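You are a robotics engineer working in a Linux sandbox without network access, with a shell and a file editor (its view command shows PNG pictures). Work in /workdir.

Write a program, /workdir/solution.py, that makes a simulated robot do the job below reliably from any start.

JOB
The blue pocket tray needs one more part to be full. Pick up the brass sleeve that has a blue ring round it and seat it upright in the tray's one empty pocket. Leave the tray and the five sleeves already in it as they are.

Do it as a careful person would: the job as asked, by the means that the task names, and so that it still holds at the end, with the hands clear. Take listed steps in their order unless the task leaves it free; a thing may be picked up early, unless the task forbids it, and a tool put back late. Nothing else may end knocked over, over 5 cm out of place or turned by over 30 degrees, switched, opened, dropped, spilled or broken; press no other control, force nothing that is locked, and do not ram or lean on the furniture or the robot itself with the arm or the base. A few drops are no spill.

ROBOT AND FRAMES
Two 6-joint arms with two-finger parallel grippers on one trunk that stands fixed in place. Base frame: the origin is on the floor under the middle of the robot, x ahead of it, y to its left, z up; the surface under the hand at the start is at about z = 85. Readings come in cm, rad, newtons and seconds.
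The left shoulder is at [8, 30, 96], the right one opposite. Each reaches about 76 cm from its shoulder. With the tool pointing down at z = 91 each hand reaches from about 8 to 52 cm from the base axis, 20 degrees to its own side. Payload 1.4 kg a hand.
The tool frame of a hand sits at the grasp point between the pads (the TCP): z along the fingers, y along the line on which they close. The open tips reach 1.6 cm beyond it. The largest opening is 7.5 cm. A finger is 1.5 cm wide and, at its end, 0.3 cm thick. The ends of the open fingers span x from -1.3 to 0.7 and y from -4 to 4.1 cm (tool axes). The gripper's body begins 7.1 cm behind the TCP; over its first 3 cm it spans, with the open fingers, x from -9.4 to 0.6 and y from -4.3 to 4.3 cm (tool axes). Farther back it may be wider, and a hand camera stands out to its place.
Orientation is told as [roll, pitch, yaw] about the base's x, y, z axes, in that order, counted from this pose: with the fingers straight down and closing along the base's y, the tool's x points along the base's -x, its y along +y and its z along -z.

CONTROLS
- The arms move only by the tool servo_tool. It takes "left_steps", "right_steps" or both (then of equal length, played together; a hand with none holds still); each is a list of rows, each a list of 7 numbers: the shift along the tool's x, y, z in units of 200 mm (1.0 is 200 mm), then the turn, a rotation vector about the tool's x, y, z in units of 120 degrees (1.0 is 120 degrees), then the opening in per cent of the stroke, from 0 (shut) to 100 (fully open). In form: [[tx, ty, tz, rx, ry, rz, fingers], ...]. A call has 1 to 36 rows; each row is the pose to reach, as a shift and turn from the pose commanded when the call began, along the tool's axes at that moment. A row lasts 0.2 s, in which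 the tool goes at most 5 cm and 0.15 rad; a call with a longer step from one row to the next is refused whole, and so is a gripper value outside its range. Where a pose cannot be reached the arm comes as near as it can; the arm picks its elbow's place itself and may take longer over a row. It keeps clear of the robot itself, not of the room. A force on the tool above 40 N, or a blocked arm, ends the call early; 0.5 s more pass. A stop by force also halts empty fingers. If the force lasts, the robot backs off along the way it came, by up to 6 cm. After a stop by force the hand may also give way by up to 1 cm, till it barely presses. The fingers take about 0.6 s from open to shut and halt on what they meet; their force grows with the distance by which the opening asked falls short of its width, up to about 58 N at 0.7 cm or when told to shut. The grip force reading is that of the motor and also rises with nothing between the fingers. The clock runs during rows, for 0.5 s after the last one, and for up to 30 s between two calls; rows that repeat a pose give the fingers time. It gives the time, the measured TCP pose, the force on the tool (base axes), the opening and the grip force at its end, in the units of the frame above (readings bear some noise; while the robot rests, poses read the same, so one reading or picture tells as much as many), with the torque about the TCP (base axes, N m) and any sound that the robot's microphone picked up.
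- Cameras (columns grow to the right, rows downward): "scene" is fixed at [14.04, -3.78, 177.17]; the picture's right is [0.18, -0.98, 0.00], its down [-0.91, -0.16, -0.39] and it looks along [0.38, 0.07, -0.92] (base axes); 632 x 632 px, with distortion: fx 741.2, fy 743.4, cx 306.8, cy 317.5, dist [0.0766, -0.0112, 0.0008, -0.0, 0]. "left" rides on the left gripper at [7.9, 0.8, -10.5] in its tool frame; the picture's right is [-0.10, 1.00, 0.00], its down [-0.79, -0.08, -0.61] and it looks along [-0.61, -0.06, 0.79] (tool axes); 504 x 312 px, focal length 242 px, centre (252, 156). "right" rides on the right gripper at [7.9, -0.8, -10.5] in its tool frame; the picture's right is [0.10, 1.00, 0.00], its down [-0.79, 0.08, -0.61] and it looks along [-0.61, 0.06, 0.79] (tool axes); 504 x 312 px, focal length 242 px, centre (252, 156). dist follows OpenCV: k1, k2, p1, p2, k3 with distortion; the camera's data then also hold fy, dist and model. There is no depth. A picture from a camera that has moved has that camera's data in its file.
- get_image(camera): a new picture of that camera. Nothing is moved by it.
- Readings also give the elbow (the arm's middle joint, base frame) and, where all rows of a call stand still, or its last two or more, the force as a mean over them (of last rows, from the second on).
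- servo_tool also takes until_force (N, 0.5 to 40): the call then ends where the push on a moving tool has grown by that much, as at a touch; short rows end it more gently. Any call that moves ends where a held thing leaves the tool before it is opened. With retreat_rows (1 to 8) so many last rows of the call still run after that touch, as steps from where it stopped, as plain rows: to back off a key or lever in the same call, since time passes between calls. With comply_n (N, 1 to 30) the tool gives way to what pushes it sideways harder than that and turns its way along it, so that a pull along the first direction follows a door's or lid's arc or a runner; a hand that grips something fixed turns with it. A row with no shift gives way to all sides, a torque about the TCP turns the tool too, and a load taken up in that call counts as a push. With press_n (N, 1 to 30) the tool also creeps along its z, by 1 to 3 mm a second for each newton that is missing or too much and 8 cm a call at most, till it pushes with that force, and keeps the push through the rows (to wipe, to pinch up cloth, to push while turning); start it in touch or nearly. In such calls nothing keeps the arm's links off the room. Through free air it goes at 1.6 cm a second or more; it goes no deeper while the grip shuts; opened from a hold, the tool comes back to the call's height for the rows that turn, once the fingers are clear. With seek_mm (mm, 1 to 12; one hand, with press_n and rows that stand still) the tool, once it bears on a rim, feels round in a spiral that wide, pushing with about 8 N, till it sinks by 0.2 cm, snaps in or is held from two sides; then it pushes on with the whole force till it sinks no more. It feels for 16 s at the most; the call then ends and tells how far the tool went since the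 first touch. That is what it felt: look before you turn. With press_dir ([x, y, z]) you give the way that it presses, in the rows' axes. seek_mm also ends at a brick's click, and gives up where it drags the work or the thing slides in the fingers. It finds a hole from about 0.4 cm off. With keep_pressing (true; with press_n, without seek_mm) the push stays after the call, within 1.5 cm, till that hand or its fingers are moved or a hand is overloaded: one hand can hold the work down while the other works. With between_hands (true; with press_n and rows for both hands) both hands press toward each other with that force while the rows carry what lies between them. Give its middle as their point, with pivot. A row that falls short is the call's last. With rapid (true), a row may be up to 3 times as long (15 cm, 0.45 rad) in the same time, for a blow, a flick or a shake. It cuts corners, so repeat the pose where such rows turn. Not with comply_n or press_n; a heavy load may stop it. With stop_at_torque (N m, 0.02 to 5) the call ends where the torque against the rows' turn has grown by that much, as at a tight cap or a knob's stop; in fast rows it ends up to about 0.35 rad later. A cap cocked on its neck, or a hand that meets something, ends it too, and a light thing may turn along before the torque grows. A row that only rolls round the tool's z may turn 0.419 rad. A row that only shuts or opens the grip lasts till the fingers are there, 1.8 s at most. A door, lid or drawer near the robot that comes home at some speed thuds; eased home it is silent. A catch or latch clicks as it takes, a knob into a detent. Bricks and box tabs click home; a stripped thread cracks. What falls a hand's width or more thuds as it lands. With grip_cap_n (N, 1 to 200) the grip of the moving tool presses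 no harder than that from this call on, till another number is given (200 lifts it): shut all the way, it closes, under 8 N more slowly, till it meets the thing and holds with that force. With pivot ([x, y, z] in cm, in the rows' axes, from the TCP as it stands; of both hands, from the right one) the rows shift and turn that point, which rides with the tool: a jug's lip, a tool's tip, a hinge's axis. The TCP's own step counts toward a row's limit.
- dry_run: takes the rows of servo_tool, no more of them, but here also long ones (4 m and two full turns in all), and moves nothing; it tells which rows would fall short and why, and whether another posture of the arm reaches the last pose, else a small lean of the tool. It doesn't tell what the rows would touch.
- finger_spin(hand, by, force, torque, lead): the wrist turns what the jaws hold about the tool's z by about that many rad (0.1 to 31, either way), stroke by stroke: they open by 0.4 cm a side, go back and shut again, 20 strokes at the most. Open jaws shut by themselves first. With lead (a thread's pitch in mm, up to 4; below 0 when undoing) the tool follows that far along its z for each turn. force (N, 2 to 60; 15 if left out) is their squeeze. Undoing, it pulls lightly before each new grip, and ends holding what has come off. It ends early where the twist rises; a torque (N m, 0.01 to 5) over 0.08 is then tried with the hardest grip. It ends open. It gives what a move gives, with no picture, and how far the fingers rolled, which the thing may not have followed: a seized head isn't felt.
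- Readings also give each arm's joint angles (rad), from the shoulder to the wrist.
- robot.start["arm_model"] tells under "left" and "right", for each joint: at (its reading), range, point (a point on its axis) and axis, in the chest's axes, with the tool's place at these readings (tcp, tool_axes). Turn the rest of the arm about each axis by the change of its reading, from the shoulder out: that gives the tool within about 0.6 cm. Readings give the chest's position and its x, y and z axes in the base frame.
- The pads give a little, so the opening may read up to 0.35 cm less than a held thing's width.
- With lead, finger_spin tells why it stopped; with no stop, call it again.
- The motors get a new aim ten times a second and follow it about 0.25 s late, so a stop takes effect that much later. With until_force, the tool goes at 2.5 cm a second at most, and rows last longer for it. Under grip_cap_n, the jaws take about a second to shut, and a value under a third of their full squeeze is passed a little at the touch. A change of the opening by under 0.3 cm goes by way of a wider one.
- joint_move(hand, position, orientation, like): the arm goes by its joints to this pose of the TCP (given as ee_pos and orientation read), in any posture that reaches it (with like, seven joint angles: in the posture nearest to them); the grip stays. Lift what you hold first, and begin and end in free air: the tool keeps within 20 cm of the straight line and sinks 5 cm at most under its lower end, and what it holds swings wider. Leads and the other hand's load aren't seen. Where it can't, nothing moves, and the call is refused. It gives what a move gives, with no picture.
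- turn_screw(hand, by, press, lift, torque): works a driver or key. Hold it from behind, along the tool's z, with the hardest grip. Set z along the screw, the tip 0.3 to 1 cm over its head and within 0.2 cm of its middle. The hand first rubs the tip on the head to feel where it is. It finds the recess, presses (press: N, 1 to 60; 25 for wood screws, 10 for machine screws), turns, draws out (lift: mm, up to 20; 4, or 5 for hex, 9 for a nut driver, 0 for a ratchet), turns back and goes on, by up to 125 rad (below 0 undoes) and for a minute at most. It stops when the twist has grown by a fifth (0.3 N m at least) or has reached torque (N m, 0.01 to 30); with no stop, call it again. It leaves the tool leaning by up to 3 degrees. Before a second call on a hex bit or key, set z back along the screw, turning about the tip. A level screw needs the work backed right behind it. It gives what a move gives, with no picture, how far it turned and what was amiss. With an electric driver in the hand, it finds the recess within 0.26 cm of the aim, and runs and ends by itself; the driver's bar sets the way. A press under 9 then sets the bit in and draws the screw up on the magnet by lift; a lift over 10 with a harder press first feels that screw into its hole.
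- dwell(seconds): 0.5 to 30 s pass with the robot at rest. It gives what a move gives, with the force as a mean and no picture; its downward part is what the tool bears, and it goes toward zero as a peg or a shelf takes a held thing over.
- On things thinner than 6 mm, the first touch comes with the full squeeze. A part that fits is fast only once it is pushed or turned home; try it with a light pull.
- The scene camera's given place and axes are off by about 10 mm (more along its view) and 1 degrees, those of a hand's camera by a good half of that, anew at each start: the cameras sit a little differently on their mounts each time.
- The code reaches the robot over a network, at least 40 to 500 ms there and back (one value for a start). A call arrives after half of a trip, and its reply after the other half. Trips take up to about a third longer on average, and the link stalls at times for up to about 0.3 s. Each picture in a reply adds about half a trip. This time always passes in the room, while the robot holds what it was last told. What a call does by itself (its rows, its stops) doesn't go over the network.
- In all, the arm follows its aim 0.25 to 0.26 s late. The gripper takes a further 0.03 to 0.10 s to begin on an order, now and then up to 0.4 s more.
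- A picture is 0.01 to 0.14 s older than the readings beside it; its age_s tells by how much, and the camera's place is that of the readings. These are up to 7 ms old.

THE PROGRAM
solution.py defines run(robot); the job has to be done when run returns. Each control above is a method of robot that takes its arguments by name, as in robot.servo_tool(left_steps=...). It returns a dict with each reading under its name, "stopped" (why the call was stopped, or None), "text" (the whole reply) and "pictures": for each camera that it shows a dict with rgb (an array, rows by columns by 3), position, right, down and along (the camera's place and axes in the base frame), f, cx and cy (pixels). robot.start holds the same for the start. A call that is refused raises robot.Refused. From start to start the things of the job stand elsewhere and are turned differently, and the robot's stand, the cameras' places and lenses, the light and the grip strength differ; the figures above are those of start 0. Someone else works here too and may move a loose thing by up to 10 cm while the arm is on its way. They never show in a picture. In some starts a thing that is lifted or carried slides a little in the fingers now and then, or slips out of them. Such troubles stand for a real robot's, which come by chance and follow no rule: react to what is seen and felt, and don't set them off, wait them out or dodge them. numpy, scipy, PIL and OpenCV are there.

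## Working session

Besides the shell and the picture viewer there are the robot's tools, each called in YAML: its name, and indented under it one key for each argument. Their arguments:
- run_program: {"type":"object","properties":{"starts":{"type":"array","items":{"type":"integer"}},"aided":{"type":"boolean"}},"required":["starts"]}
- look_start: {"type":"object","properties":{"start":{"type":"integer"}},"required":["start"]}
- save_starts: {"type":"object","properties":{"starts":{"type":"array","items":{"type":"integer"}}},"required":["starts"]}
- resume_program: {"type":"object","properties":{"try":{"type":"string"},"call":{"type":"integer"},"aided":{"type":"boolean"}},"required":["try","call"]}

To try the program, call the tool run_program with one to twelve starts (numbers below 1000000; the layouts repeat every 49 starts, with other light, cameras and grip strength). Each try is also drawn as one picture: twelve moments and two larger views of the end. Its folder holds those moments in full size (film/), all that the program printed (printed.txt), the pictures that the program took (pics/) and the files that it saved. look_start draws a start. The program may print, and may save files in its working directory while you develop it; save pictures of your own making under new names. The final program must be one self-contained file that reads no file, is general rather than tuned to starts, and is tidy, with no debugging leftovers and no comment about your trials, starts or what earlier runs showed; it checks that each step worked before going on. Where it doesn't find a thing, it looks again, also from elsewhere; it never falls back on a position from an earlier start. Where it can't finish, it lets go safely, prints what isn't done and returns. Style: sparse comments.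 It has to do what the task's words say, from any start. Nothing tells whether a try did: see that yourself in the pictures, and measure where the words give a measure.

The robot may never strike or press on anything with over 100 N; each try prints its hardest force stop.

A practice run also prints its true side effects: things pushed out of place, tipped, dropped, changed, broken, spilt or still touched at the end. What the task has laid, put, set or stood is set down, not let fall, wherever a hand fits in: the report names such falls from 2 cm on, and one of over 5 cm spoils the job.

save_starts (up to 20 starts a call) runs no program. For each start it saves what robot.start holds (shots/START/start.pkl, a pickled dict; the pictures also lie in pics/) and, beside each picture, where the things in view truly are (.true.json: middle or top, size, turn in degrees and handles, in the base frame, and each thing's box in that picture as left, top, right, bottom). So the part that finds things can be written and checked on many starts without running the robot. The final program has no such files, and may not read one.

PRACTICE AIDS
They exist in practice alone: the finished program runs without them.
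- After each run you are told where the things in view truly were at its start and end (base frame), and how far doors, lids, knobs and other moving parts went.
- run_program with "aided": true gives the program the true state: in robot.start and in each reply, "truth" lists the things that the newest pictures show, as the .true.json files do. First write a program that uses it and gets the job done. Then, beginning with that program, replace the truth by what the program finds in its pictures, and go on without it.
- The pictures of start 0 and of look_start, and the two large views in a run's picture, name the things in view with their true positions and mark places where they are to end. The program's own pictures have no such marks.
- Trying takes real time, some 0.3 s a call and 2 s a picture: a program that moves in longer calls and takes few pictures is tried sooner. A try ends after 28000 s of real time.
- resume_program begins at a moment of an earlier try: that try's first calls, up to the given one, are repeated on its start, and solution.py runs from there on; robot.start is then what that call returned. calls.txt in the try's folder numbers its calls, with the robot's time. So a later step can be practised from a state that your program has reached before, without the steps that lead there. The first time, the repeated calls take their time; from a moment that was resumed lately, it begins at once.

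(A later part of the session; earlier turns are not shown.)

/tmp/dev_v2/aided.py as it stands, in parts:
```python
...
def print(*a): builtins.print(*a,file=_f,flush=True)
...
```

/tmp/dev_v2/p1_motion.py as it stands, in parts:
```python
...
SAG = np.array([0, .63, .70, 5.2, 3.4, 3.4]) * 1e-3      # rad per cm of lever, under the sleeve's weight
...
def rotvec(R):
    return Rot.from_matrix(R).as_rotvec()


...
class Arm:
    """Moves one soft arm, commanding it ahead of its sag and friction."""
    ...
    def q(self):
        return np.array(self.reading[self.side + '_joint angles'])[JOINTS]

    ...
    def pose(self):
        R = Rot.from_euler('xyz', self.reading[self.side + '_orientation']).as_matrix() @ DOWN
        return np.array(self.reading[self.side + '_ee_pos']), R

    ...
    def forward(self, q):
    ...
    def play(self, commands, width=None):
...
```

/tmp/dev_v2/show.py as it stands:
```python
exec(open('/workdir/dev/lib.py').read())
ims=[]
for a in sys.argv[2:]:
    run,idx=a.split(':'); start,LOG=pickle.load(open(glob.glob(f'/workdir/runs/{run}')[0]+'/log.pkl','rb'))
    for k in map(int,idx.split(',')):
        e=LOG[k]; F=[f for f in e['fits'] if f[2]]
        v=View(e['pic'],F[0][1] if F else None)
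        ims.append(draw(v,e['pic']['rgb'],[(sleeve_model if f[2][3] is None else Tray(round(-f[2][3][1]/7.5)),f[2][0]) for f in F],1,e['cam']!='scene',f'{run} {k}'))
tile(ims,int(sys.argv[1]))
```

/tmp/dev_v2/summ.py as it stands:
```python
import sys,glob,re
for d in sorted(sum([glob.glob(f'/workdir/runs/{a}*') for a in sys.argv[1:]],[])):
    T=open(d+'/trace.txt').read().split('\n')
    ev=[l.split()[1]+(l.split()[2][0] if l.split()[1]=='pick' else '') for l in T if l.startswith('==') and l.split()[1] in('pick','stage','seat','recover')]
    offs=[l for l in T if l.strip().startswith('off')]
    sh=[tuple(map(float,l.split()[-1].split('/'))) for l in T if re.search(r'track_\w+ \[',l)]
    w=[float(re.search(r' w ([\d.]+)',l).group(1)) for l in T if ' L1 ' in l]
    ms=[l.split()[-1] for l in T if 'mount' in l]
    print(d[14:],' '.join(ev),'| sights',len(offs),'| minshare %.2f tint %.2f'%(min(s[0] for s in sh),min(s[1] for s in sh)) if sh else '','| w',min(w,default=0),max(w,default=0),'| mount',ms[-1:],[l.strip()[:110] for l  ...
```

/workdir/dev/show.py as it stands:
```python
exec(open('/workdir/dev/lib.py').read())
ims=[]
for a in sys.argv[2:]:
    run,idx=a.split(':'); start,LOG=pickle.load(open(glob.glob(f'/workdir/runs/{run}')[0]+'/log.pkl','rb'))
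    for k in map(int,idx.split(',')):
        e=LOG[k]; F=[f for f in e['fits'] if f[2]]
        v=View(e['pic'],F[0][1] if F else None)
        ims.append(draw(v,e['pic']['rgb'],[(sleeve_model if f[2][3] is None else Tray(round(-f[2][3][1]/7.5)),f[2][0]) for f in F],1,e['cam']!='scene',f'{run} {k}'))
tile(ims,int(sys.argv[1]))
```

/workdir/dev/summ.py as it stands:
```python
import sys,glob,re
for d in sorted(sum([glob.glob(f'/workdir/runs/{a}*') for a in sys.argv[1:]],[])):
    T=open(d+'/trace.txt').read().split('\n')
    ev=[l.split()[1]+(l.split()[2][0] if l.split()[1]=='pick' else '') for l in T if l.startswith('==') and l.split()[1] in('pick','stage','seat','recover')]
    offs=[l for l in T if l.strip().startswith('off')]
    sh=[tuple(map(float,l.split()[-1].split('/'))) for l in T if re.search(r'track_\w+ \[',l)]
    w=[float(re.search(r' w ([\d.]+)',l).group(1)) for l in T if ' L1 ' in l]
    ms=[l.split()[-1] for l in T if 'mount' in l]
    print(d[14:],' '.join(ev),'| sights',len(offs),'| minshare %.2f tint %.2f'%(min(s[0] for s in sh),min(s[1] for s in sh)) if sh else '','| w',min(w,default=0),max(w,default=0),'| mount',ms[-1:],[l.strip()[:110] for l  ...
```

run_program:
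  starts: [517,528,577,558,529,530,531,533,534,535,536,538]

```text
start 517: the program ran to its end; ended at 146 s after 67 calls; force stops 0; side effects: none; picture: runs/018_start517/film.png
truly, at the start (base frame, cm): blue-ringed brass sleeve middle [60.1, -6.7, 88.2], turned 110.0 degrees; front middle pocket top [60.1, 16.8, 85.6], turned -90.0 degrees; turned brass sleeve middle [60.1, 24.3, 88.9], turned -90.0 degrees; pocket tray middle [64.0, 16.8, 85.8], turned -90.0 degrees; turned brass sleeve middle [67.9, 24.3, 88.9], turned -74.0 degrees; turned brass sleeve middle [60.1, 9.3, 88.9], turned -90.0 degrees; turned brass sleeve middle [67.9, 16.8, 88.9], turned -90.0 degrees; turned brass sleeve middle [67.9, 9.3, 88.9], turned -27.0 degrees
truly, at the end (base frame, cm): blue-ringed brass sleeve middle [60.2, 16.7, 88.8], turned 144.0 degrees; front middle pocket top [60.1, 16.8, 85.6], turned -90.0 degrees; turned brass sleeve middle [60.1, 24.3, 88.9], turned -90.0 degrees; turned brass sleeve middle [60.1, 9.3, 88.9], turned -90.0 degrees; pocket tray middle [64.0, 16.8, 85.8], turned -90.0 degrees; turned brass sleeve middle [67.9, 24.3, 88.9], turned -74.0 degrees; turned brass sleeve middle [67.9, 16.8, 88.9], turned -90.0 degrees
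truly, parts that move: parts scale tare button slides from 0 (shut) to 2 (open) mm: -0 at the start, -0 to -0 on the way, -0 at the end; slide out button slides from 0 (shut) to 4 (open) mm: -0 at the start, -0 to -0 on the way, -0 at the end; ram back button slides from 0 (shut) to 4 (open) mm: -0 at the start, -0 to -0 on the way, -0 at the end; slide back button slides from 0 (shut) to 4 (open) mm: -0 at the start, -0 to -0 on the way, -0 at the end; ram out button slides from 0 (shut) to 4 (open) mm: -0 at the start, -0 to -0 on the way, -0 at the end
The sleeve is seated in the pocket.

start 528: the program ran to its end; ended at 883 s after 338 calls; force stops 0; side effects: none; picture: runs/018_start528/film.png
truly, at the start (base frame, cm): blue-ringed brass sleeve middle [70.0, -14.0, 88.2], turned 106.0 degrees; front middle pocket top [60.1, 11.6, 85.6], turned -90.0 degrees; turned brass sleeve middle [60.1, 19.1, 88.9], turned -90.0 degrees; turned brass sleeve middle [67.9, 19.1, 88.9], turned -74.0 degrees; pocket tray middle [64.0, 11.6, 85.8], turned -90.0 degrees; turned brass sleeve middle [60.1, 4.1, 88.9], turned -90.0 degrees; turned brass sleeve middle [67.9, 11.6, 88.9], turned -90.0 degrees; turned brass sleeve middle [67.9, 4.1, 88.9], turned -27.0 degrees
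truly, at the end (base frame, cm): blue-ringed brass sleeve middle [59.1, -16.1, 88.2], turned 94.0 degrees; front middle pocket top [60.1, 11.6, 85.6], turned -90.0 degrees; turned brass sleeve middle [60.1, 19.1, 88.9], turned -90.0 degrees; turned brass sleeve middle [67.9, 19.1, 88.9], turned -74.0 degrees; pocket tray middle [64.0, 11.6, 85.8], turned -90.0 degrees; turned brass sleeve middle [60.1, 4.1, 88.9], turned -90.0 degrees; turned brass sleeve middle [67.9, 11.6, 88.9], turned -90.0 degrees
truly, parts that move: parts scale tare button slides from 0 (shut) to 2 (open) mm: -0 at the start, -0 to -0 on the way, -0 at the end; gauge plunger slides from 0 (shut) to 52 (open) mm: -0 at the start, -0 to -0 on the way, -0 at the end; ram out button slides from 0 (shut) to 4 (open) mm: -0 at the start, -0 to -0 on the way, -0 at the end; ram back button slides from 0 (shut) to 4 (open) mm: -0 at the start, -0 to -0 on the way, -0 at the end; feeder emergency stop slides from 0 (shut) to 8 (open) mm: 0 at the start, 0 to 0 on the way, 0 at the end; slide out button slides from 0 (shut) to 4 (open) mm: -0 at the start, -0 to -0 on the way, -0 at the end; slide back button slides from 0 (shut) to 4 (open) mm: -0 at the start, -0 to -0 on the way, -0 at the end
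Starting over: the tray is not where it was seen
Starting over: the tray is not where it was seen
Starting over: the tray is not where it was seen
Starting over: the tray is not where it was seen
Starting over: the tray is not where it was seen
Starting over: the tray is not where it was seen
Starting over: the tray is not where it was seen
Not done: the ringed sleeve is not seated in the tray.

start 577: the program ran to its end; ended at 883 s after 355 calls; force stops 0; side effects: none; picture: runs/018_start577/film.png
truly, at the start (base frame, cm): blue-ringed brass sleeve middle [70.0, -14.0, 88.2], turned 106.0 degrees; front middle pocket top [60.1, 11.6, 85.6], turned -90.0 degrees; turned brass sleeve middle [60.1, 19.1, 88.9], turned -90.0 degrees; turned brass sleeve middle [67.9, 19.1, 88.9], turned -74.0 degrees; pocket tray middle [64.0, 11.6, 85.8], turned -90.0 degrees; turned brass sleeve middle [60.1, 4.1, 88.9], turned -90.0 degrees; turned brass sleeve middle [67.9, 11.6, 88.9], turned -90.0 degrees; turned brass sleeve middle [67.9, 4.1, 88.9], turned -27.0 degrees
truly, at the end (base frame, cm): blue-ringed brass sleeve middle [62.5, -6.9, 88.2], turned -18.0 degrees; front middle pocket top [60.1, 11.6, 85.6], turned -90.0 degrees; turned brass sleeve middle [60.1, 19.1, 88.9], turned -90.0 degrees; turned brass sleeve middle [67.9, 19.1, 88.9], turned -74.0 degrees; pocket tray middle [64.0, 11.6, 85.8], turned -90.0 degrees; turned brass sleeve middle [60.2, 4.3, 88.9], turned -88.0 degrees; turned brass sleeve middle [67.9, 11.6, 88.9], turned -90.0 degrees
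truly, parts that move: parts scale tare button slides from 0 (shut) to 2 (open) mm: -0 at the start, -0 to -0 on the way, -0 at the end; gauge plunger slides from 0 (shut) to 52 (open) mm: -0 at the start, -0 to -0 on the way, -0 at the end; ram out button slides from 0 (shut) to 4 (open) mm: -0 at the start, -0 to -0 on the way, -0 at the end; ram back button slides from 0 (shut) to 4 (open) mm: -0 at the start, -0 to -0 on the way, -0 at the end; feeder emergency stop slides from 0 (shut) to 8 (open) mm: 0 at the start, 0 to 0 on the way, 0 at the end; slide out button slides from 0 (shut) to 4 (open) mm: -0 at the start, -0 to -0 on the way, -0 at the end; counter reset button slides from 0 (shut) to 4 (open) mm: -0 at the start, -0 to -0 on the way, -0 at the end; clamp release button slides from 0 (shut) to 4 (open) mm: -0 at the start, -0 to -0 on the way, -0 at the end
Starting over: the tray is not where it was seen
Starting over: the tray is not where it was seen
Starting over: the tray is not where it was seen
Starting over: the tray is not where it was seen
Starting over: the tray is not where it was seen
Starting over: the tray is not where it was seen
Starting over: the tray is not where it was seen
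Not done: the ringed sleeve is not seated in the tray.

start 558: the program ran to its end; ended at 153 s after 64 calls; force stops 0; side effects: none; picture: runs/018_start558/film.png
truly, at the start (base frame, cm): blue-ringed brass sleeve middle [66.8, 2.0, 88.2], turned 28.0 degrees; front middle pocket top [60.1, 19.8, 85.6], turned -90.0 degrees; turned brass sleeve middle [60.1, 27.3, 88.9], turned -90.0 degrees; pocket tray middle [64.0, 19.8, 85.8], turned -90.0 degrees; turned brass sleeve middle [60.1, 12.3, 88.9], turned -90.0 degrees; turned brass sleeve middle [67.9, 27.3, 88.9], turned -74.0 degrees; turned brass sleeve middle [67.9, 19.8, 88.9], turned -90.0 degrees; turned brass sleeve middle [67.9, 12.3, 88.9], turned -27.0 degrees
truly, at the end (base frame, cm): blue-ringed brass sleeve middle [60.2, 19.7, 88.8], turned 63.0 degrees; front middle pocket top [60.1, 19.8, 85.6], turned -90.0 degrees; turned brass sleeve middle [60.1, 27.3, 88.9], turned -90.0 degrees; turned brass sleeve middle [60.1, 12.3, 88.9], turned -90.0 degrees; pocket tray middle [64.0, 19.8, 85.8], turned -90.0 degrees; turned brass sleeve middle [67.9, 27.3, 88.9], turned -74.0 degrees; turned brass sleeve middle [67.9, 19.8, 88.9], turned -90.0 degrees; turned brass sleeve middle [67.9, 12.3, 88.9], turned -27.0 degrees
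truly, parts that move: parts scale tare button slides from 0 (shut) to 2 (open) mm: -0 at the start, -0 to -0 on the way, -0 at the end; slide out button slides from 0 (shut) to 4 (open) mm: -0 at the start, -0 to -0 on the way, -0 at the end; ram back button slides from 0 (shut) to 4 (open) mm: -0 at the start, -0 to -0 on the way, -0 at the end; slide back button slides from 0 (shut) to 4 (open) mm: -0 at the start, -0 to -0 on the way, -0 at the end; ram out button slides from 0 (shut) to 4 (open) mm: -0 at the start, -0 to -0 on the way, -0 at the end; clamp button slides from 0 (shut) to 4 (open) mm: -0 at the start, -0 to -0 on the way, -0 at the end; gauge plunger slides from 0 (shut) to 52 (open) mm: -0 at the start, -0 to -0 on the way, -0 at the end
The sleeve is seated in the pocket.

start 529: the program ran to its end; ended at 77 s after 42 calls; force stops 0; side effects: none; picture: runs/018_start529/film.png
truly, at the start (base frame, cm): blue-ringed brass sleeve middle [49.7, 3.0, 88.2], turned 102.0 degrees; front middle pocket top [50.1, 22.6, 85.6], turned -90.0 degrees; turned brass sleeve middle [50.1, 30.1, 88.9], turned -90.0 degrees; pocket tray middle [54.0, 22.6, 85.8], turned -90.0 degrees; turned brass sleeve middle [50.1, 15.1, 88.9], turned -90.0 degrees; turned brass sleeve middle [57.9, 30.1, 88.9], turned -74.0 degrees; turned brass sleeve middle [57.9, 22.6, 88.9], turned -90.0 degrees; turned brass sleeve middle [57.9, 15.1, 88.9], turned -27.0 degrees; parts scale tare button middle [67.9, 6.1, 86.9], slid to -0.0 (shut 0.0, open 0.2); cleaning cloth middle [76.0, -22.0, 85.3], its own corners [[69.3, -16.1, 85.1], [69.2, -16.7, 85.3], [69.6, -16.6, 85.4], [69.9, -16.2, 85.6]], 27% lying open; offcut tin middle [71.0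, -53.5, 88.0], turned -90.0 degrees; parts scale middle [76.5, 11.6, 85.9], turned -90.0 degrees; brass sleeve middle [72.5, 56.0, 88.3], turned 145.0 degrees
truly, at the end (base frame, cm): blue-ringed brass sleeve middle [50.3, 22.5, 88.8], turned 129.0 degrees; front middle pocket top [50.1, 22.6, 85.6], turned -90.0 degrees; turned brass sleeve middle [50.1, 30.1, 88.9], turned -90.0 degrees; turned brass sleeve middle [50.1, 15.1, 88.9], turned -90.0 degrees; pocket tray middle [54.0, 22.6, 85.8], turned -90.0 degrees; turned brass sleeve middle [57.9, 30.1, 88.9], turned -74.0 degrees; turned brass sleeve middle [57.9, 22.6, 88.9], turned -90.0 degrees; turned brass sleeve middle [57.9, 15.1, 88.9], turned -27.0 degrees
truly, parts that move: parts scale tare button slides from 0 (shut) to 2 (open) mm: -0 at the start, -0 to -0 on the way, -0 at the end; slide out button slides from 0 (shut) to 4 (open) mm: -0 at the start, -0 to -0 on the way, -0 at the end; ram back button slides from 0 (shut) to 4 (open) mm: -0 at the start, -0 to -0 on the way, -0 at the end
The sleeve is seated in the pocket.

start 530: the program ran to its end; ended at 81 s after 36 calls; force stops 0; side effects: short sleeve is still touched; picture: runs/018_start530/film.png
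truly, at the start (base frame, cm): blue-ringed brass sleeve middle [77.0, -9.0, 88.2], turned -83.0 degrees; front middle pocket top [55.1, 16.4, 85.6], turned -90.0 degrees; turned brass sleeve middle [55.1, 23.9, 88.9], turned -90.0 degrees; pocket tray middle [59.0, 16.4, 85.8], turned -90.0 degrees; turned brass sleeve middle [62.9, 23.9, 88.9], turned -74.0 degrees; turned brass sleeve middle [55.1, 8.9, 88.9], turned -90.0 degrees; turned brass sleeve middle [62.9, 16.4, 88.9], turned -90.0 degrees; turned brass sleeve middle [62.9, 8.9, 88.9], turned -27.0 degrees; cleaning cloth middle [81.0, -22.0, 85.3], its own corners [[74.3, -16.1, 85.1], [74.2, -16.7, 85.3], [74.6, -16.6, 85.4], [74.9, -16.2, 85.6]], 27% lying open; offcut tin middle [76.0, -53.5, 88.0], turned -90.0 degrees; brass offcut middle [76.0, -53.5, 85.7], turned -90.0 degrees; parts scale tare button middle [72.9, -0.1, 86.9], slid to -0.0 (shut 0.0, open 0.2)
truly, at the end (base frame, cm): blue-ringed brass sleeve middle [72.7, -9.9, 88.5], turned -81.0 degrees; front middle pocket top [55.1, 16.4, 85.6], turned -90.0 degrees; parts scale tare button middle [72.9, -0.1, 86.9], slid to -0.0 (shut 0.0, open 0.2); cleaning cloth middle [81.0, -22.0, 85.3], its own corners [[74.3, -16.1, 85.1], [74.2, -16.7, 85.3], [74.6, -16.6, 85.4], [74.9, -16.2, 85.6]], 27% lying open; parts scale middle [81.5, 5.4, 85.9], turned -90.0 degrees; turned brass sleeve middle [62.9, 8.9, 88.9], turned -27.0 degrees; ram back button middle [97.0, -12.0, 92.2], slid to -0.0 (shut 0.0, open 0.4); slide out button middle [97.0, -4.4, 92.2], slid to -0.0 (shut 0.0, open 0.4); turned brass sleeve middle [55.1, 8.9, 88.9], turned -90.0 degrees; ram out button middle [97.0, -19.6, 92.2], slid to -0.0 (shut 0.0, open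 0.4); turned brass sleeve middle [62.9, 16.4, 88.9], turned -90.0 degrees; slide back button middle [97.0, 3.2, 92.2], slid to -0.0 (shut 0.0, open 0.4); turned brass sleeve middle [55.1, 23.9, 88.9], turned -90.0 degrees; pocket tray middle [59.0, 16.4, 85.8], turned -90.0 degrees; clamp release button middle [102.5, -12.0, 95.8], slid to -0.0 (shut 0.0, open 0.4); clamp button middle [102.5, -4.4, 95.8], slid to -0.0 (shut 0.0, open 0.4)
truly, parts that move: parts scale tare button slides from 0 (shut) to 2 (open) mm: -0 at the start, -0 to -0 on the way, -0 at the end; gauge plunger slides from 0 (shut) to 52 (open) mm: -0 at the start, -0 to -0 on the way, -0 at the end; ram back button slides from 0 (shut) to 4 (open) mm: -0 at the start, -0 to -0 on the way, -0 at the end; ram out button slides from 0 (shut) to 4 (open) mm: -0 at the start, -0 to -0 on the way, -0 at the end; slide out button slides from 0 (shut) to 4 (open) mm: -0 at the start, -0 to -0 on the way, -0 at the end; feeder emergency stop slides from 0 (shut) to 8 (open) mm: 0 at the start, 0 to 0 on the way, 0 at the end; slide back button slides from 0 (shut) to 4 (open) mm: -0 at the start, -0 to -0 on the way, -0 at the end; clamp release button slides from 0 (shut) to 4 (open) mm: -0 at the start, -0 to -0 on the way, -0 at the end
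Starting over: stopped in row 8 (right hand): the arm was blocked; the commanded pose is now the measured one
Starting over: stopped in row 7 (right hand): the arm was blocked; the commanded pose is now the measured one
Starting over: stopped in row 7 (right hand): the arm was blocked; the commanded pose is now the measured one
Starting over: stopped in row 6 (right hand): the arm was blocked; the commanded pose is now the measured one
Starting over: stopped in row 5 (right hand): the arm was blocked; the commanded pose is now the measured one
Starting over: stopped in row 5 (right hand): the arm was blocked; the commanded pose is now the measured one
Starting over: stopped in row 5 (right hand): the arm was blocked; the commanded pose is now the measured one
Starting over: stopped in row 13 (right hand): the arm was blocked; the commanded pose is now the measured one
Starting over: stopped in row 8 (right hand): the arm was blocked; the commanded pose is now the measured one
Starting over: stopped in row 8 (right hand): the arm was blocked; the commanded pose is now the measured one
Not done: the ringed sleeve is not seated in the tray.

start 531: the program ran to its end; ended at 88 s after 38 calls; force stops 0; side effects: none; picture: runs/018_start531/film.png
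truly, at the start (base frame, cm): blue-ringed brass sleeve middle [58.4, 5.4, 88.2], turned -43.0 degrees; front middle pocket top [55.1, 29.9, 85.6], turned -90.0 degrees; turned brass sleeve middle [55.1, 37.4, 88.9], turned -90.0 degrees; turned brass sleeve middle [55.1, 22.4, 88.9], turned -90.0 degrees; pocket tray middle [59.0, 29.9, 85.8], turned -90.0 degrees; turned brass sleeve middle [62.9, 29.9, 88.9], turned -90.0 degrees; turned brass sleeve middle [62.9, 37.4, 88.9], turned -74.0 degrees; turned brass sleeve middle [62.9, 22.4, 88.9], turned -27.0 degrees; parts scale tare button middle [72.9, 13.4, 86.9], slid to -0.0 (shut 0.0, open 0.2); parts scale middle [81.5, 18.9, 85.9], turned -90.0 degrees
truly, at the end (base frame, cm): blue-ringed brass sleeve middle [55.2, 29.9, 88.8], turned -17.0 degrees; front middle pocket top [55.1, 29.9, 85.6], turned -90.0 degrees; turned brass sleeve middle [55.1, 37.4, 88.9], turned -90.0 degrees; turned brass sleeve middle [55.1, 22.4, 88.9], turned -90.0 degrees; pocket tray middle [59.0, 29.9, 85.8], turned -90.0 degrees; turned brass sleeve middle [62.9, 29.9, 88.9], turned -90.0 degrees; turned brass sleeve middle [62.9, 37.4, 88.9], turned -74.0 degrees; turned brass sleeve middle [62.9, 22.4, 88.9], turned -27.0 degrees
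truly, parts that move: parts scale tare button slides from 0 (shut) to 2 (open) mm: -0 at the start, -0 to -0 on the way, -0 at the end; slide out button slides from 0 (shut) to 4 (open) mm: -0 at the start, -0 to -0 on the way, -0 at the end; ram back button slides from 0 (shut) to 4 (open) mm: -0 at the start, -0 to -0 on the way, -0 at the end; ram out button slides from 0 (shut) to 4 (open) mm: -0 at the start, -0 to -0 on the way, -0 at the end
The sleeve is seated in the pocket.

start 533: the program ran to its end; ended at 144 s after 64 calls; force stops 0; side effects: none; picture: runs/018_start533/film.png
truly, at the start (base frame, cm): blue-ringed brass sleeve middle [67.5, -5.9, 88.2], turned 109.0 degrees; front middle pocket top [60.1, 24.0, 85.6], turned -90.0 degrees; turned brass sleeve middle [60.1, 31.5, 88.9], turned -90.0 degrees; turned brass sleeve middle [60.1, 16.5, 88.9], turned -90.0 degrees; pocket tray middle [64.0, 24.0, 85.8], turned -90.0 degrees; turned brass sleeve middle [67.9, 31.5, 88.9], turned -74.0 degrees; turned brass sleeve middle [67.9, 24.0, 88.9], turned -90.0 degrees; turned brass sleeve middle [67.9, 16.5, 88.9], turned -27.0 degrees; parts scale tare button middle [77.9, 7.5, 86.9], slid to -0.0 (shut 0.0, open 0.2)
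truly, at the end (base frame, cm): blue-ringed brass sleeve middle [60.1, 23.9, 88.8], turned 145.0 degrees; front middle pocket top [60.1, 24.0, 85.6], turned -90.0 degrees; turned brass sleeve middle [60.1, 31.5, 88.9], turned -90.0 degrees; turned brass sleeve middle [60.1, 16.5, 88.9], turned -90.0 degrees; pocket tray middle [64.0, 24.0, 85.8], turned -90.0 degrees; turned brass sleeve middle [67.9, 31.5, 88.9], turned -74.0 degrees; turned brass sleeve middle [67.9, 24.0, 88.9], turned -90.0 degrees; turned brass sleeve middle [67.9, 16.5, 88.9], turned -27.0 degrees
truly, parts that move: parts scale tare button slides from 0 (shut) to 2 (open) mm: -0 at the start, -0 to -0 on the way, -0 at the end; ram back button slides from 0 (shut) to 4 (open) mm: -0 at the start, -0 to -0 on the way, -0 at the end; slide out button slides from 0 (shut) to 4 (open) mm: -0 at the start, -0 to -0 on the way, -0 at the end; slide back button slides from 0 (shut) to 4 (open) mm: -0 at the start, -0 to -0 on the way, -0 at the end; feeder emergency stop slides from 0 (shut) to 8 (open) mm: 0 at the start, 0 to 0 on the way, 0 at the end; ram out button slides from 0 (shut) to 4 (open) mm: -0 at the start, -0 to -0 on the way, -0 at the end; counter reset button slides from 0 (shut) to 4 (open) mm: -0 at the start, -0 to -0 on the way, -0 at the end; clamp button slides from 0 (shut) to 4 (open) mm: -0 at the start, -0 to -0 on the way, -0 at the end
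The sleeve is seated in the pocket.

start 534: the program ran to its end; ended at 188 s after 77 calls; force stops 0; side effects: none; picture: runs/018_start534/film.png
truly, at the start (base frame, cm): blue-ringed brass sleeve middle [64.4, -10.9, 88.2], turned -86.0 degrees; front middle pocket top [53.5, 15.0, 85.6], turned -90.0 degrees; turned brass sleeve middle [53.5, 22.5, 88.9], turned -90.0 degrees; turned brass sleeve middle [61.3, 22.5, 88.9], turned -74.0 degrees; pocket tray middle [57.4, 15.0, 85.8], turned -90.0 degrees; turned brass sleeve middle [61.3, 15.0, 88.9], turned -90.0 degrees; turned brass sleeve middle [53.5, 7.5, 88.9], turned -90.0 degrees; turned brass sleeve middle [61.3, 7.5, 88.9], turned -27.0 degrees; parts scale tare button middle [71.3, -1.5, 86.9], slid to -0.0 (shut 0.0, open 0.2)
truly, at the end (base frame, cm): blue-ringed brass sleeve middle [53.7, 15.0, 88.8], turned -40.0 degrees; front middle pocket top [53.5, 15.0, 85.6], turned -90.0 degrees; turned brass sleeve middle [53.5, 22.5, 88.9], turned -90.0 degrees; turned brass sleeve middle [61.3, 22.5, 88.9], turned -74.0 degrees; pocket tray middle [57.4, 15.0, 85.8], turned -90.0 degrees; turned brass sleeve middle [53.5, 7.5, 88.9], turned -90.0 degrees; turned brass sleeve middle [61.3, 15.0, 88.9], turned -90.0 degrees; turned brass sleeve middle [61.3, 7.5, 88.9], turned -27.0 degrees
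truly, parts that move: parts scale tare button slides from 0 (shut) to 2 (open) mm: -0 at the start, -0 to -0 on the way, -0 at the end; gauge plunger slides from 0 (shut) to 52 (open) mm: -0 at the start, -0 to -0 on the way, -0 at the end; ram out button slides from 0 (shut) to 4 (open) mm: -0 at the start, -0 to -0 on the way, -0 at the end; ram back button slides from 0 (shut) to 4 (open) mm: -0 at the start, -0 to -0 on the way, -0 at the end; slide out button slides from 0 (shut) to 4 (open) mm: -0 at the start, -0 to -0 on the way, -0 at the end; feeder emergency stop slides from 0 (shut) to 8 (open) mm: 0 at the start, 0 to 0 on the way, 0 at the end
The sleeve is seated in the pocket.

start 535: the program ran to its end; ended at 144 s after 66 calls; force stops 0; side effects: none; picture: runs/018_start535/film.png
truly, at the start (base frame, cm): blue-ringed brass sleeve middle [63.3, -20.4, 88.2], turned -64.0 degrees; front middle pocket top [55.1, 15.2, 85.6], turned -90.0 degrees; turned brass sleeve middle [55.1, 22.7, 88.9], turned -90.0 degrees; turned brass sleeve middle [62.9, 22.7, 88.9], turned -74.0 degrees; pocket tray middle [59.0, 15.2, 85.8], turned -90.0 degrees; turned brass sleeve middle [55.1, 7.7, 88.9], turned -90.0 degrees; turned brass sleeve middle [62.9, 15.2, 88.9], turned -90.0 degrees; turned brass sleeve middle [62.9, 7.7, 88.9], turned -27.0 degrees; cleaning cloth middle [81.0, -22.0, 85.3], its own corners [[74.3, -16.1, 85.1], [74.2, -16.7, 85.3], [74.6, -16.6, 85.4], [74.9, -16.2, 85.6]], 27% lying open; offcut tin middle [76.0, -53.5, 88.0], turned -90.0 degrees; brass offcut middle [76.0, -53.5, 85.7], turned -90.0 degrees; parts scale tare button middle [72.9, -1.3, 86.9], slid to -0.0 (shut 0.0, open 0.2)
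truly, at the end (base frame, cm): blue-ringed brass sleeve middle [55.1, 15.3, 88.8], turned -19.0 degrees; front middle pocket top [55.1, 15.2, 85.6], turned -90.0 degrees; turned brass sleeve middle [55.1, 22.7, 88.9], turned -90.0 degrees; turned brass sleeve middle [62.9, 22.7, 88.9], turned -74.0 degrees; pocket tray middle [59.0, 15.2, 85.8], turned -90.0 degrees; turned brass sleeve middle [55.1, 7.7, 88.9], turned -90.0 degrees; turned brass sleeve middle [62.9, 15.2, 88.9], turned -90.0 degrees; turned brass sleeve middle [62.9, 7.7, 88.9], turned -27.0 degrees
truly, parts that move: parts scale tare button slides from 0 (shut) to 2 (open) mm: -0 at the start, -0 to -0 on the way, -0 at the end; gauge plunger slides from 0 (shut) to 52 (open) mm: -0 at the start, -0 to -0 on the way, -0 at the end; ram out button slides from 0 (shut) to 4 (open) mm: -0 at the start, -0 to -0 on the way, -0 at the end; ram back button slides from 0 (shut) to 4 (open) mm: -0 at the start, -0 to -0 on the way, -0 at the end; slide out button slides from 0 (shut) to 4 (open) mm: -0 at the start, -0 to -0 on the way, -0 at the end; slide back button slides from 0 (shut) to 4 (open) mm: -0 at the start, -0 to -0 on the way, -0 at the end
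The sleeve is seated in the pocket.

start 536: the program ran to its end; ended at 135 s after 64 calls; force stops 0; side effects: none; picture: runs/018_start536/film.png
truly, at the start (base frame, cm): blue-ringed brass sleeve middle [71.9, -11.2, 88.2], turned 109.0 degrees; front middle pocket top [56.4, 20.0, 85.6], turned -90.0 degrees; turned brass sleeve middle [56.4, 27.5, 88.9], turned -90.0 degrees; pocket tray middle [60.3, 20.0, 85.8], turned -90.0 degrees; turned brass sleeve middle [56.4, 12.5, 88.9], turned -90.0 degrees; turned brass sleeve middle [64.2, 27.5, 88.9], turned -74.0 degrees; turned brass sleeve middle [64.2, 20.0, 88.9], turned -90.0 degrees; turned brass sleeve middle [64.2, 12.5, 88.9], turned -27.0 degrees; offcut tin middle [81.0, -43.5, 88.0], turned -90.0 degrees; brass offcut middle [81.0, -43.5, 85.7], turned -90.0 degrees; parts scale tare button middle [74.2, 3.5, 86.9], slid to -0.0 (shut 0.0, open 0.2)
truly, at the end (base frame, cm): blue-ringed brass sleeve middle [56.6, 20.0, 88.8], turned 156.0 degrees; front middle pocket top [56.4, 20.0, 85.6], turned -90.0 degrees; turned brass sleeve middle [56.4, 27.5, 88.9], turned -90.0 degrees; turned brass sleeve middle [56.4, 12.5, 88.9], turned -90.0 degrees; pocket tray middle [60.3, 20.0, 85.8], turned -90.0 degrees; turned brass sleeve middle [64.2, 27.5, 88.9], turned -74.0 degrees; turned brass sleeve middle [64.2, 20.0, 88.9], turned -90.0 degrees; turned brass sleeve middle [64.2, 12.5, 88.9], turned -27.0 degrees
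truly, parts that move: parts scale tare button slides from 0 (shut) to 2 (open) mm: -0 at the start, -0 to -0 on the way, -0 at the end; gauge plunger slides from 0 (shut) to 52 (open) mm: -0 at the start, -0 to -0 on the way, -0 at the end; ram out button slides from 0 (shut) to 4 (open) mm: -0 at the start, -0 to -0 on the way, -0 at the end; ram back button slides from 0 (shut) to 4 (open) mm: -0 at the start, -0 to -0 on the way, -0 at the end; feeder emergency stop slides from 0 (shut) to 8 (open) mm: 0 at the start, 0 to 0 on the way, 0 at the end
The sleeve is seated in the pocket.

start 538: the program ran to its end; ended at 72 s after 38 calls; force stops 0; side effects: none; picture: runs/018_start538/film.png
truly, at the start (base frame, cm): blue-ringed brass sleeve middle [46.7, -3.1, 88.2], turned -10.0 degrees; front middle pocket top [50.1, 27.6, 85.6], turned -90.0 degrees; turned brass sleeve middle [50.1, 35.1, 88.9], turned -90.0 degrees; turned brass sleeve middle [50.1, 20.1, 88.9], turned -90.0 degrees; pocket tray middle [54.0, 27.6, 85.8], turned -90.0 degrees; turned brass sleeve middle [57.9, 27.6, 88.9], turned -90.0 degrees; turned brass sleeve middle [57.9, 35.1, 88.9], turned -74.0 degrees; turned brass sleeve middle [57.9, 20.1, 88.9], turned -27.0 degrees; parts scale tare button middle [67.9, 11.1, 86.9], slid to -0.0 (shut 0.0, open 0.2); offcut tin middle [71.0, -53.5, 88.0], turned -90.0 degrees; parts scale middle [76.5, 16.6, 85.9], turned -90.0 degrees; brass sleeve middle [72.5, 56.0, 88.3], turned 145.0 degrees
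truly, at the end (base frame, cm): blue-ringed brass sleeve middle [50.2, 27.5, 88.8], turned 24.0 degrees; front middle pocket top [50.1, 27.6, 85.6], turned -90.0 degrees; turned brass sleeve middle [50.1, 35.1, 88.9], turned -90.0 degrees; turned brass sleeve middle [50.1, 20.1, 88.9], turned -90.0 degrees; pocket tray middle [54.0, 27.6, 85.8], turned -90.0 degrees; turned brass sleeve middle [57.9, 35.1, 88.9], turned -74.0 degrees; turned brass sleeve middle [57.9, 27.6, 88.9], turned -90.0 degrees; turned brass sleeve middle [57.9, 20.1, 88.9], turned -27.0 degrees; parts scale tare button middle [67.9, 11.1, 86.9], slid to -0.0 (shut 0.0, open 0.2)
truly, parts that move: parts scale tare button slides from 0 (shut) to 2 (open) mm: -0 at the start, -0 to -0 on the way, -0 at the end; slide out button slides from 0 (shut) to 4 (open) mm: -0 at the start, -0 to -0 on the way, -0 at the end; slide back button slides from 0 (shut) to 4 (open) mm: -0 at the start, -0 to -0 on the way, -0 at the end
The sleeve is seated in the pocket.
```

```bash
cd /workdir; python3 dev/summ.py 018 | cut -c1-220; python3 dev/ev.py 018 | cut -c1-200; echo; sed -n 20,75p runs/018_start530/trace.txt | cut -c1-180
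```

```text
018_start517 pickr stage pickl seat | sights 5 | minshare 0.78 tint 0.59 | w 5.33 5.39 | mount ['0.87'] []
018_start528 pickr stage pickr stage pickl stage pickl seat recover pickl seat recover pickl seat recover pickl seat recover pickl seat recover pickl seat recover pickl seat recover | sights 17 | minshare 0.60 tint 0.51 
018_start529 pickl seat | sights 6 | minshare 0.80 tint 0.63 | w 5.34 5.39 | mount ['0.9'] []
018_start530 pickr recover recover recover recover recover recover recover recover recover recover | sights 0 | minshare 0.89 tint 0.90 | w 5.42 5.42 | mount ['0.87'] ['!! 24 stopped in row 8 (right hand): the arm was bl
018_start531 pickl seat | sights 4 | minshare 0.76 tint 0.60 | w 5.33 5.33 | mount ['0.9'] []
018_start533 pickr stage pickl seat | sights 4 | minshare 0.82 tint 0.60 | w 5.3 5.4 | mount ['0.88'] []
018_start534 pickr stage pickl seat | sights 4 | minshare 0.80 tint 0.59 | w 5.34 5.38 | mount ['0.88'] []
018_start535 pickr stage pickl seat | sights 5 | minshare 0.80 tint 0.59 | w 5.35 5.41 | mount ['0.9'] []
018_start536 pickr stage pickl seat | sights 4 | minshare 0.83 tint 0.61 | w 5.31 5.34 | mount ['0.85'] []
018_start538 pickl seat | sights 4 | minshare 0.83 tint 0.60 | w 5.31 5.36 | mount ['0.88'] []
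018_start558 pickr stage pickl seat | sights 4 | minshare 0.78 tint 0.61 | w 5.33 5.36 | mount ['0.91'] []
018_start577 pickr stage pickr stage pickr stage pickl seat recover pickl seat recover pickl seat recover pickl seat recover pickl seat recover pickl seat recover pickl seat recover | sights 24 | minshare 0.64 tint 0.52 
018_start517 pick off 0.5 tray off 1.0 ['#9:0.02cm/1.8deg']
018_start528 pick off 0.5 tray off 1.6 ['#57:0.36cm/1.0deg', '#73:0.24cm/0.2deg', '#84:0.65cm/0.8deg', '#97:0.42cm/0.9deg', '#131:0.46cm/1.4deg']
018_start529 pick off 0.7 tray off 1.1 []
018_start530 pick off 1.5 tray off 0.3 []
018_start531 pick off 0.4 tray off 0.6 []
018_start533 pick off 0.6 tray off 1.0 ['#10:0.37cm/0.4deg', '#20:0.49cm/0.7deg']
018_start534 pick off 0.5 tray off 0.7 ['#25:0.06cm/1.6deg']
018_start535 pick off 0.4 tray off 0.8 ['#21:0.24cm/0.7deg']
018_start536 pick off 0.6 tray off 0.6 ['#10:0.54cm/1.0deg', '#20:0.40cm/2.0deg']
018_start538 pick off 0.6 tray off 0.5 []
018_start558 pick off 0.8 tray off 1.1 []
018_start577 pick off 0.4 tray off 1.6 ['#106:0.83cm/3.5deg']

      track_sleeve [78.71 -7.49 89.23] lean 7.8 yaw 2 0.89/0.90
== pick right 0.29316532510421645
  mv r t38 [70.08 -9.93 95.77] tilt 78 err [-0.23  0.   -0.38] rot 0.6 q3 1.39 w 7.51 L0 skew [-1.  6.  1.]
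    #4 c11 right
      track_sleeve [76.4  -7.78 88.56] lean 2.1 yaw 1 0.90/0.95
  mv r t40 [ 68.73 -10.1   96.84] tilt 79 err [-0.05 -0.   -0.44] rot 0.4 q3 1.48 w 7.51 L0 skew [-1.  7.  1.]
    #5 c13 right
      track_sleeve [76.05 -7.89 88.58] lean 0.0 yaw 0 0.96/0.94
  mv r t42 [71.37 -9.3  95.52] tilt 76 err [ 0.12 -0.23  0.46] rot 0.8 q3 1.23 w 7.51 L0 skew [-1.  7.  1.]
    #6 c15 right
      track_sleeve [76.14 -7.99 88.29] lean 1.0 yaw -0 0.94/0.94
  mv r t44 [71.52 -9.37 95.28] tilt 75 err [-0.03  0.05  0.24] rot 0.4 q3 1.22 w 7.51 L0 skew [-1.  7.  1.]
    #7 c17 right
      track_sleeve [76.18 -7.8  88.38] lean 0.3 yaw 0 0.96/0.94
  mv r t46 [73.47 -8.61 94.52] tilt 75 err [-0.02 -0.03  0.31] rot 0.4 q3 1.05 w 7.51 L0 skew [-1.  7.  1.]
    #8 c19 right
      track_sleeve [76.21 -7.71 88.42] lean 0.3 yaw 0 0.94/0.95
  mv r t48 [75.1  -8.04 93.89] tilt 75 err [-0.03  0.06  0.26] rot 0.4 q3 0.86 w 7.51 L0 skew [-1.  7.  1.]
    #9 c21 right
      track_sleeve [76.42 -7.65 88.44] lean 0.4 yaw -0 0.99/0.95
    #10 c23 right
      track_sleeve [76.42 -7.59 88.42] lean 0.6 yaw 0 0.98/0.95
  !! 24 stopped in row 8 (right hand): the arm was blocked; the commanded pose is now the measured one []
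== recover
  !! 25 stopped in row 7 (right hand): the arm was blocked; the commanded pose is now the measured one []
== recover
  !! 26 stopped in row 7 (right hand): the arm was blocked; the commanded pose is now the measured one []
== recover
  !! 27 stopped in row 6 (right hand): the arm was blocked; the commanded pose is now the measured one []
== recover
  !! 28 stopped in row 5 (right hand): the arm was blocked; the commanded pose is now the measured one []
== recover
  !! 29 stopped in row 5 (right hand): the arm was blocked; the commanded pose is now the measured one []
== recover
  !! 30 stopped in row 5 (right hand): the arm was blocked; the commanded pose is now the measured one []
== recover
  mv r t68 [ 67.59 -10.53  97.48] tilt 56 err [1.   0.35 2.49] rot 5.6 q3 0.93 w 5.42 L1 skew [-1.  6.  1.]
  !! 33 stopped in row 13 (right hand): the arm was blocked; the commanded pose is now the measured one []
== recover
  !! 34 stopped in row 8 (right hand): the arm was blocked; the commanded pose is now the measured one []
== recover
  !! 35 stopped in row 8 (right hand): the arm was blocked; the commanded pose is now the measured one []
== recover
  !! 36 stopped in row 5 (right hand): the arm was blocked; the commanded pose is now the measured one []
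```

```bash
cd /workdir; for s in 528 577; do awk '/== seat/{c++} c>=1' runs/018_start$s/trace.txt | head -24 | cut -c1-170; echo; done
```

```text
== seat left
  mv l t241 [58.33 -5.63 99.09] tilt 62 err [ 0.15 -0.12 -0.25] rot 0.1 q3 1.14 w 5.42 L1 skew [-1. -3.  0.]
    #40 c100 left
      track_sleeve [59.38 -6.14 94.06] lean 0.1 yaw 19 0.94/0.95
  mv l t245 [59.6  11.99 99.08] tilt 62 err [ 0.11  0.01 -0.13] rot 0.2 q3 1.57 w 5.42 L1 skew [-1. -3.  0.]
    #41 c102 left
      track_sleeve [60.71 11.98 94.21] lean 0.1 yaw 39 0.98/0.94
      track_tray None
== recover
  mv l t250 [59.71 12.   99.69] tilt 62 err [-0.06 -0.13 -0.15] rot 0.3 q3 1.54 w 5.42 L1 skew [-1. -3.  0.]
  mv l t258 [ 58.91 -13.8   99.69] tilt 62 err [-0.35  0.01  0.68] rot 0.9 q3 0.57 w 5.42 L1 skew [-1. -3.  0.]
  mv l t262 [ 58.91 -13.8   92.44] tilt 62 err [-0.1   0.19  0.05] rot 0.2 q3 0.90 w 5.42 L1 skew [-1. -3.  0.]
    #42 c106 left
      track_sleeve [ 59.55 -14.24  87.7 ] lean 0.6 yaw 0 0.98/0.94
  mv l t264 [ 58.92 -13.78  90.54] tilt 62 err [-0.18 -0.01  0.18] rot 0.2 q3 0.95 w 5.42 L1 skew [-1. -3.  0.]
== set_down 1.4769219490096361 7.5
  mv l t266 [ 58.74 -13.79  88.64] tilt 62 err [ 0.21 -0.17  0.78] rot 0.8 q3 0.97 w 5.42 L1 skew [-1. -3.  0.]
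  mv l t269 [ 58.95 -13.96  89.32] tilt 63 err [-0.07  0.01 -0.12] rot 0.5 q3 0.96 w 5.42 L0 skew [-1. -3.  0.]
  mv l t273 [ 56.92 -12.29  93.58] tilt 63 err [-0.07  0.06 -0.66] rot 0.5 q3 1.14 w 7.5 L0 skew [-1. -3.  0.]
  mv l t280 [ 31.    31.49 101.  ] tilt 26 err [-0.17  0.06  0.  ] rot 0.4 q3 2.00 w 7.5 L0 skew [-1. -3.  0.]
== step
== inspect left
  mv l t285 [50.56 12.17 98.49] tilt 26 err [-0.03 -0.01 -0.18] rot 0.1 q3 1.04 w 7.5 L0 skew [-1. -3.  0.]
    #43 c114 left

== seat left
  mv l t248 [58.55 -6.02 98.57] tilt 54 err [-0.19 -0.1  -0.08] rot 0.6 q3 0.70 w 5.32 L1 skew [-1. -3.  0.]
    #40 c103 left
      track_sleeve [58.76 -6.27 94.16] lean 0.2 yaw 11 0.98/0.97
  mv l t254 [60.05 11.82 98.58] tilt 54 err [-0.03 -0.04 -0.36] rot 1.0 q3 1.33 w 5.32 L1 skew [-1. -3.  0.]
    #41 c105 left
      track_sleeve [60.4  11.78 93.91] lean 1.0 yaw 22 0.96/0.96
      track_tray [61.32 12.2  84.99] lean 1.6 yaw -0 0.85/0.91
      off [-0.68 -0.31  8.94] held [ 3.38 -0.01  2.73] lean 2.5
  mv l t258 [60.5  12.05 93.78] tilt 56 err [-0.15 -0.11  0.25] rot 0.2 q3 1.50 w 5.32 L1 skew [-0. -2. -0.]
    #42 c107 left
      track_sleeve [60.79 11.89 89.71] lean 0.2 yaw 23 0.96/0.97
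      track_tray [61.03 11.88 84.84] lean 0.3 yaw -0 0.81/0.74
      off [-0.21 -0.    4.86] held [ 3.38 -0.02  2.74] lean 0.5
  mv l t261 [60.36 11.91 90.87] tilt 56 err [-0.07 -0.11  0.13] rot 0.3 q3 1.57 w 5.32 L1 skew [-0. -2. -0.]
    #43 c109 left
      track_sleeve [60.71 11.75 86.66] lean 0.5 yaw 23 0.97/0.97
      track_tray [60.92 11.74 84.86] lean 0.1 yaw -1 0.91/0.57
      off [-0.21  0.    1.8 ] held [ 3.41 -0.01  2.72] lean 0.5
  mv l t264 [60.33 11.77 89.5 ] tilt 56 err [0.01 0.14 0.13] rot 0.2 q3 1.60 w 5.32 L1 skew [-0. -2. -0.]
    #44 c111 left
      track_sleeve [60.77 11.86 85.25] lean 0.3 yaw 23 1.00/0.96
      track_tray None
== recover
```

```bash
cd /workdir; sed -n 20,40p runs/018_start530/calls.txt | cut -c1-600; python3 dev/show.py 3 018_start577:41,43,44 018_start528:41 018_start530:9,10
```

```text
20 48.2 s servo_tool
21 48.3 s get_image
22 50.1 s servo_tool
23 50.2 s get_image
24 53.1 s servo_tool
25 55.6 s servo_tool
26 58.1 s servo_tool
27 60.4 s servo_tool
28 62.5 s servo_tool
29 64.7 s servo_tool
30 66.7 s servo_tool
31 68.5 s servo_tool
32 69.4 s joint_move
33 73.1 s servo_tool
34 75.8 s servo_tool
35 78.5 s servo_tool
36 80.6 s servo_tool
```

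View /workdir/dev/v.png

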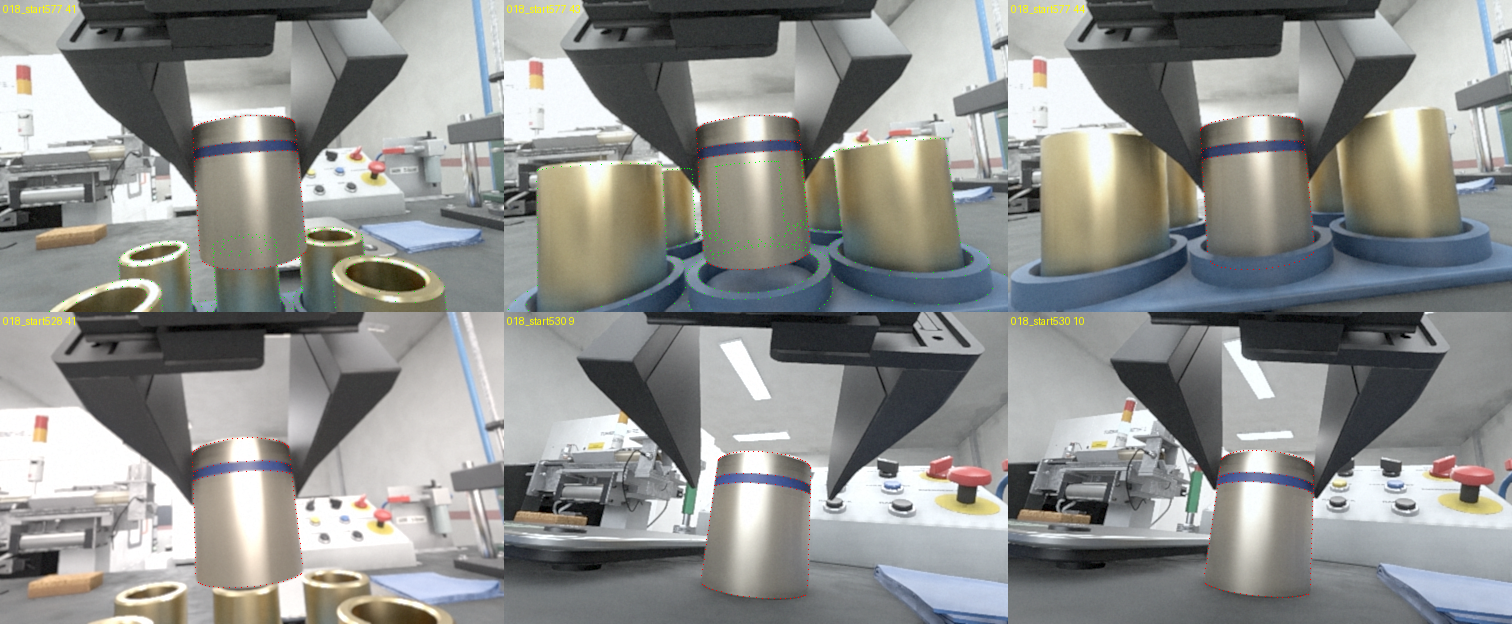

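```bash
cd /workdir; cat dev/p1_motion.py > solution.py; cat >> solution.py <<'E'

import pickle
np.set_printoptions(precision=3, suppress=True, linewidth=200)
def run(robot):
    class R: pass
    r=R(); r.start=pickle.load(open('/workdir/runs/018_start530/log.pkl','rb'))[0]; r.servo_tool=robot.servo_tool
    a=Arm(r,'right'); a.reading=robot.dwell(seconds=.5); a.command=a.pose; a.width=0
    q0=a.q.copy(); p0=a.pose[0]; J=a.forward(q0)[2]
    print('q0',q0,'lever',J[2],'sag',SAG*J[2],(SAG*J[2]**2).sum())
    for share in (.3,.6,.7,.8,.9,1.,1.1,1.2,1.3,1.4,1.5,1.7):
        qc=q0+share*SAG*J[2]; c=a.forward(qc)[:2]
        try: a.play([c]*4)
        except Trouble as e: print('STOP',e); print(a.reading['text'][:900])
        print(share,'rise',a.pose[0]-p0,'err',c[0]-a.pose[0],'%.2f'%np.linalg.norm(c[0]-a.pose[0]),'rot %.3f'%np.linalg.norm(rotvec(c[1]@a.pose[1].T)),'dq',qc-a.q,a.reading['right_contact_force'])
        if a.stopped: break
E
```

```text
(no output)
```

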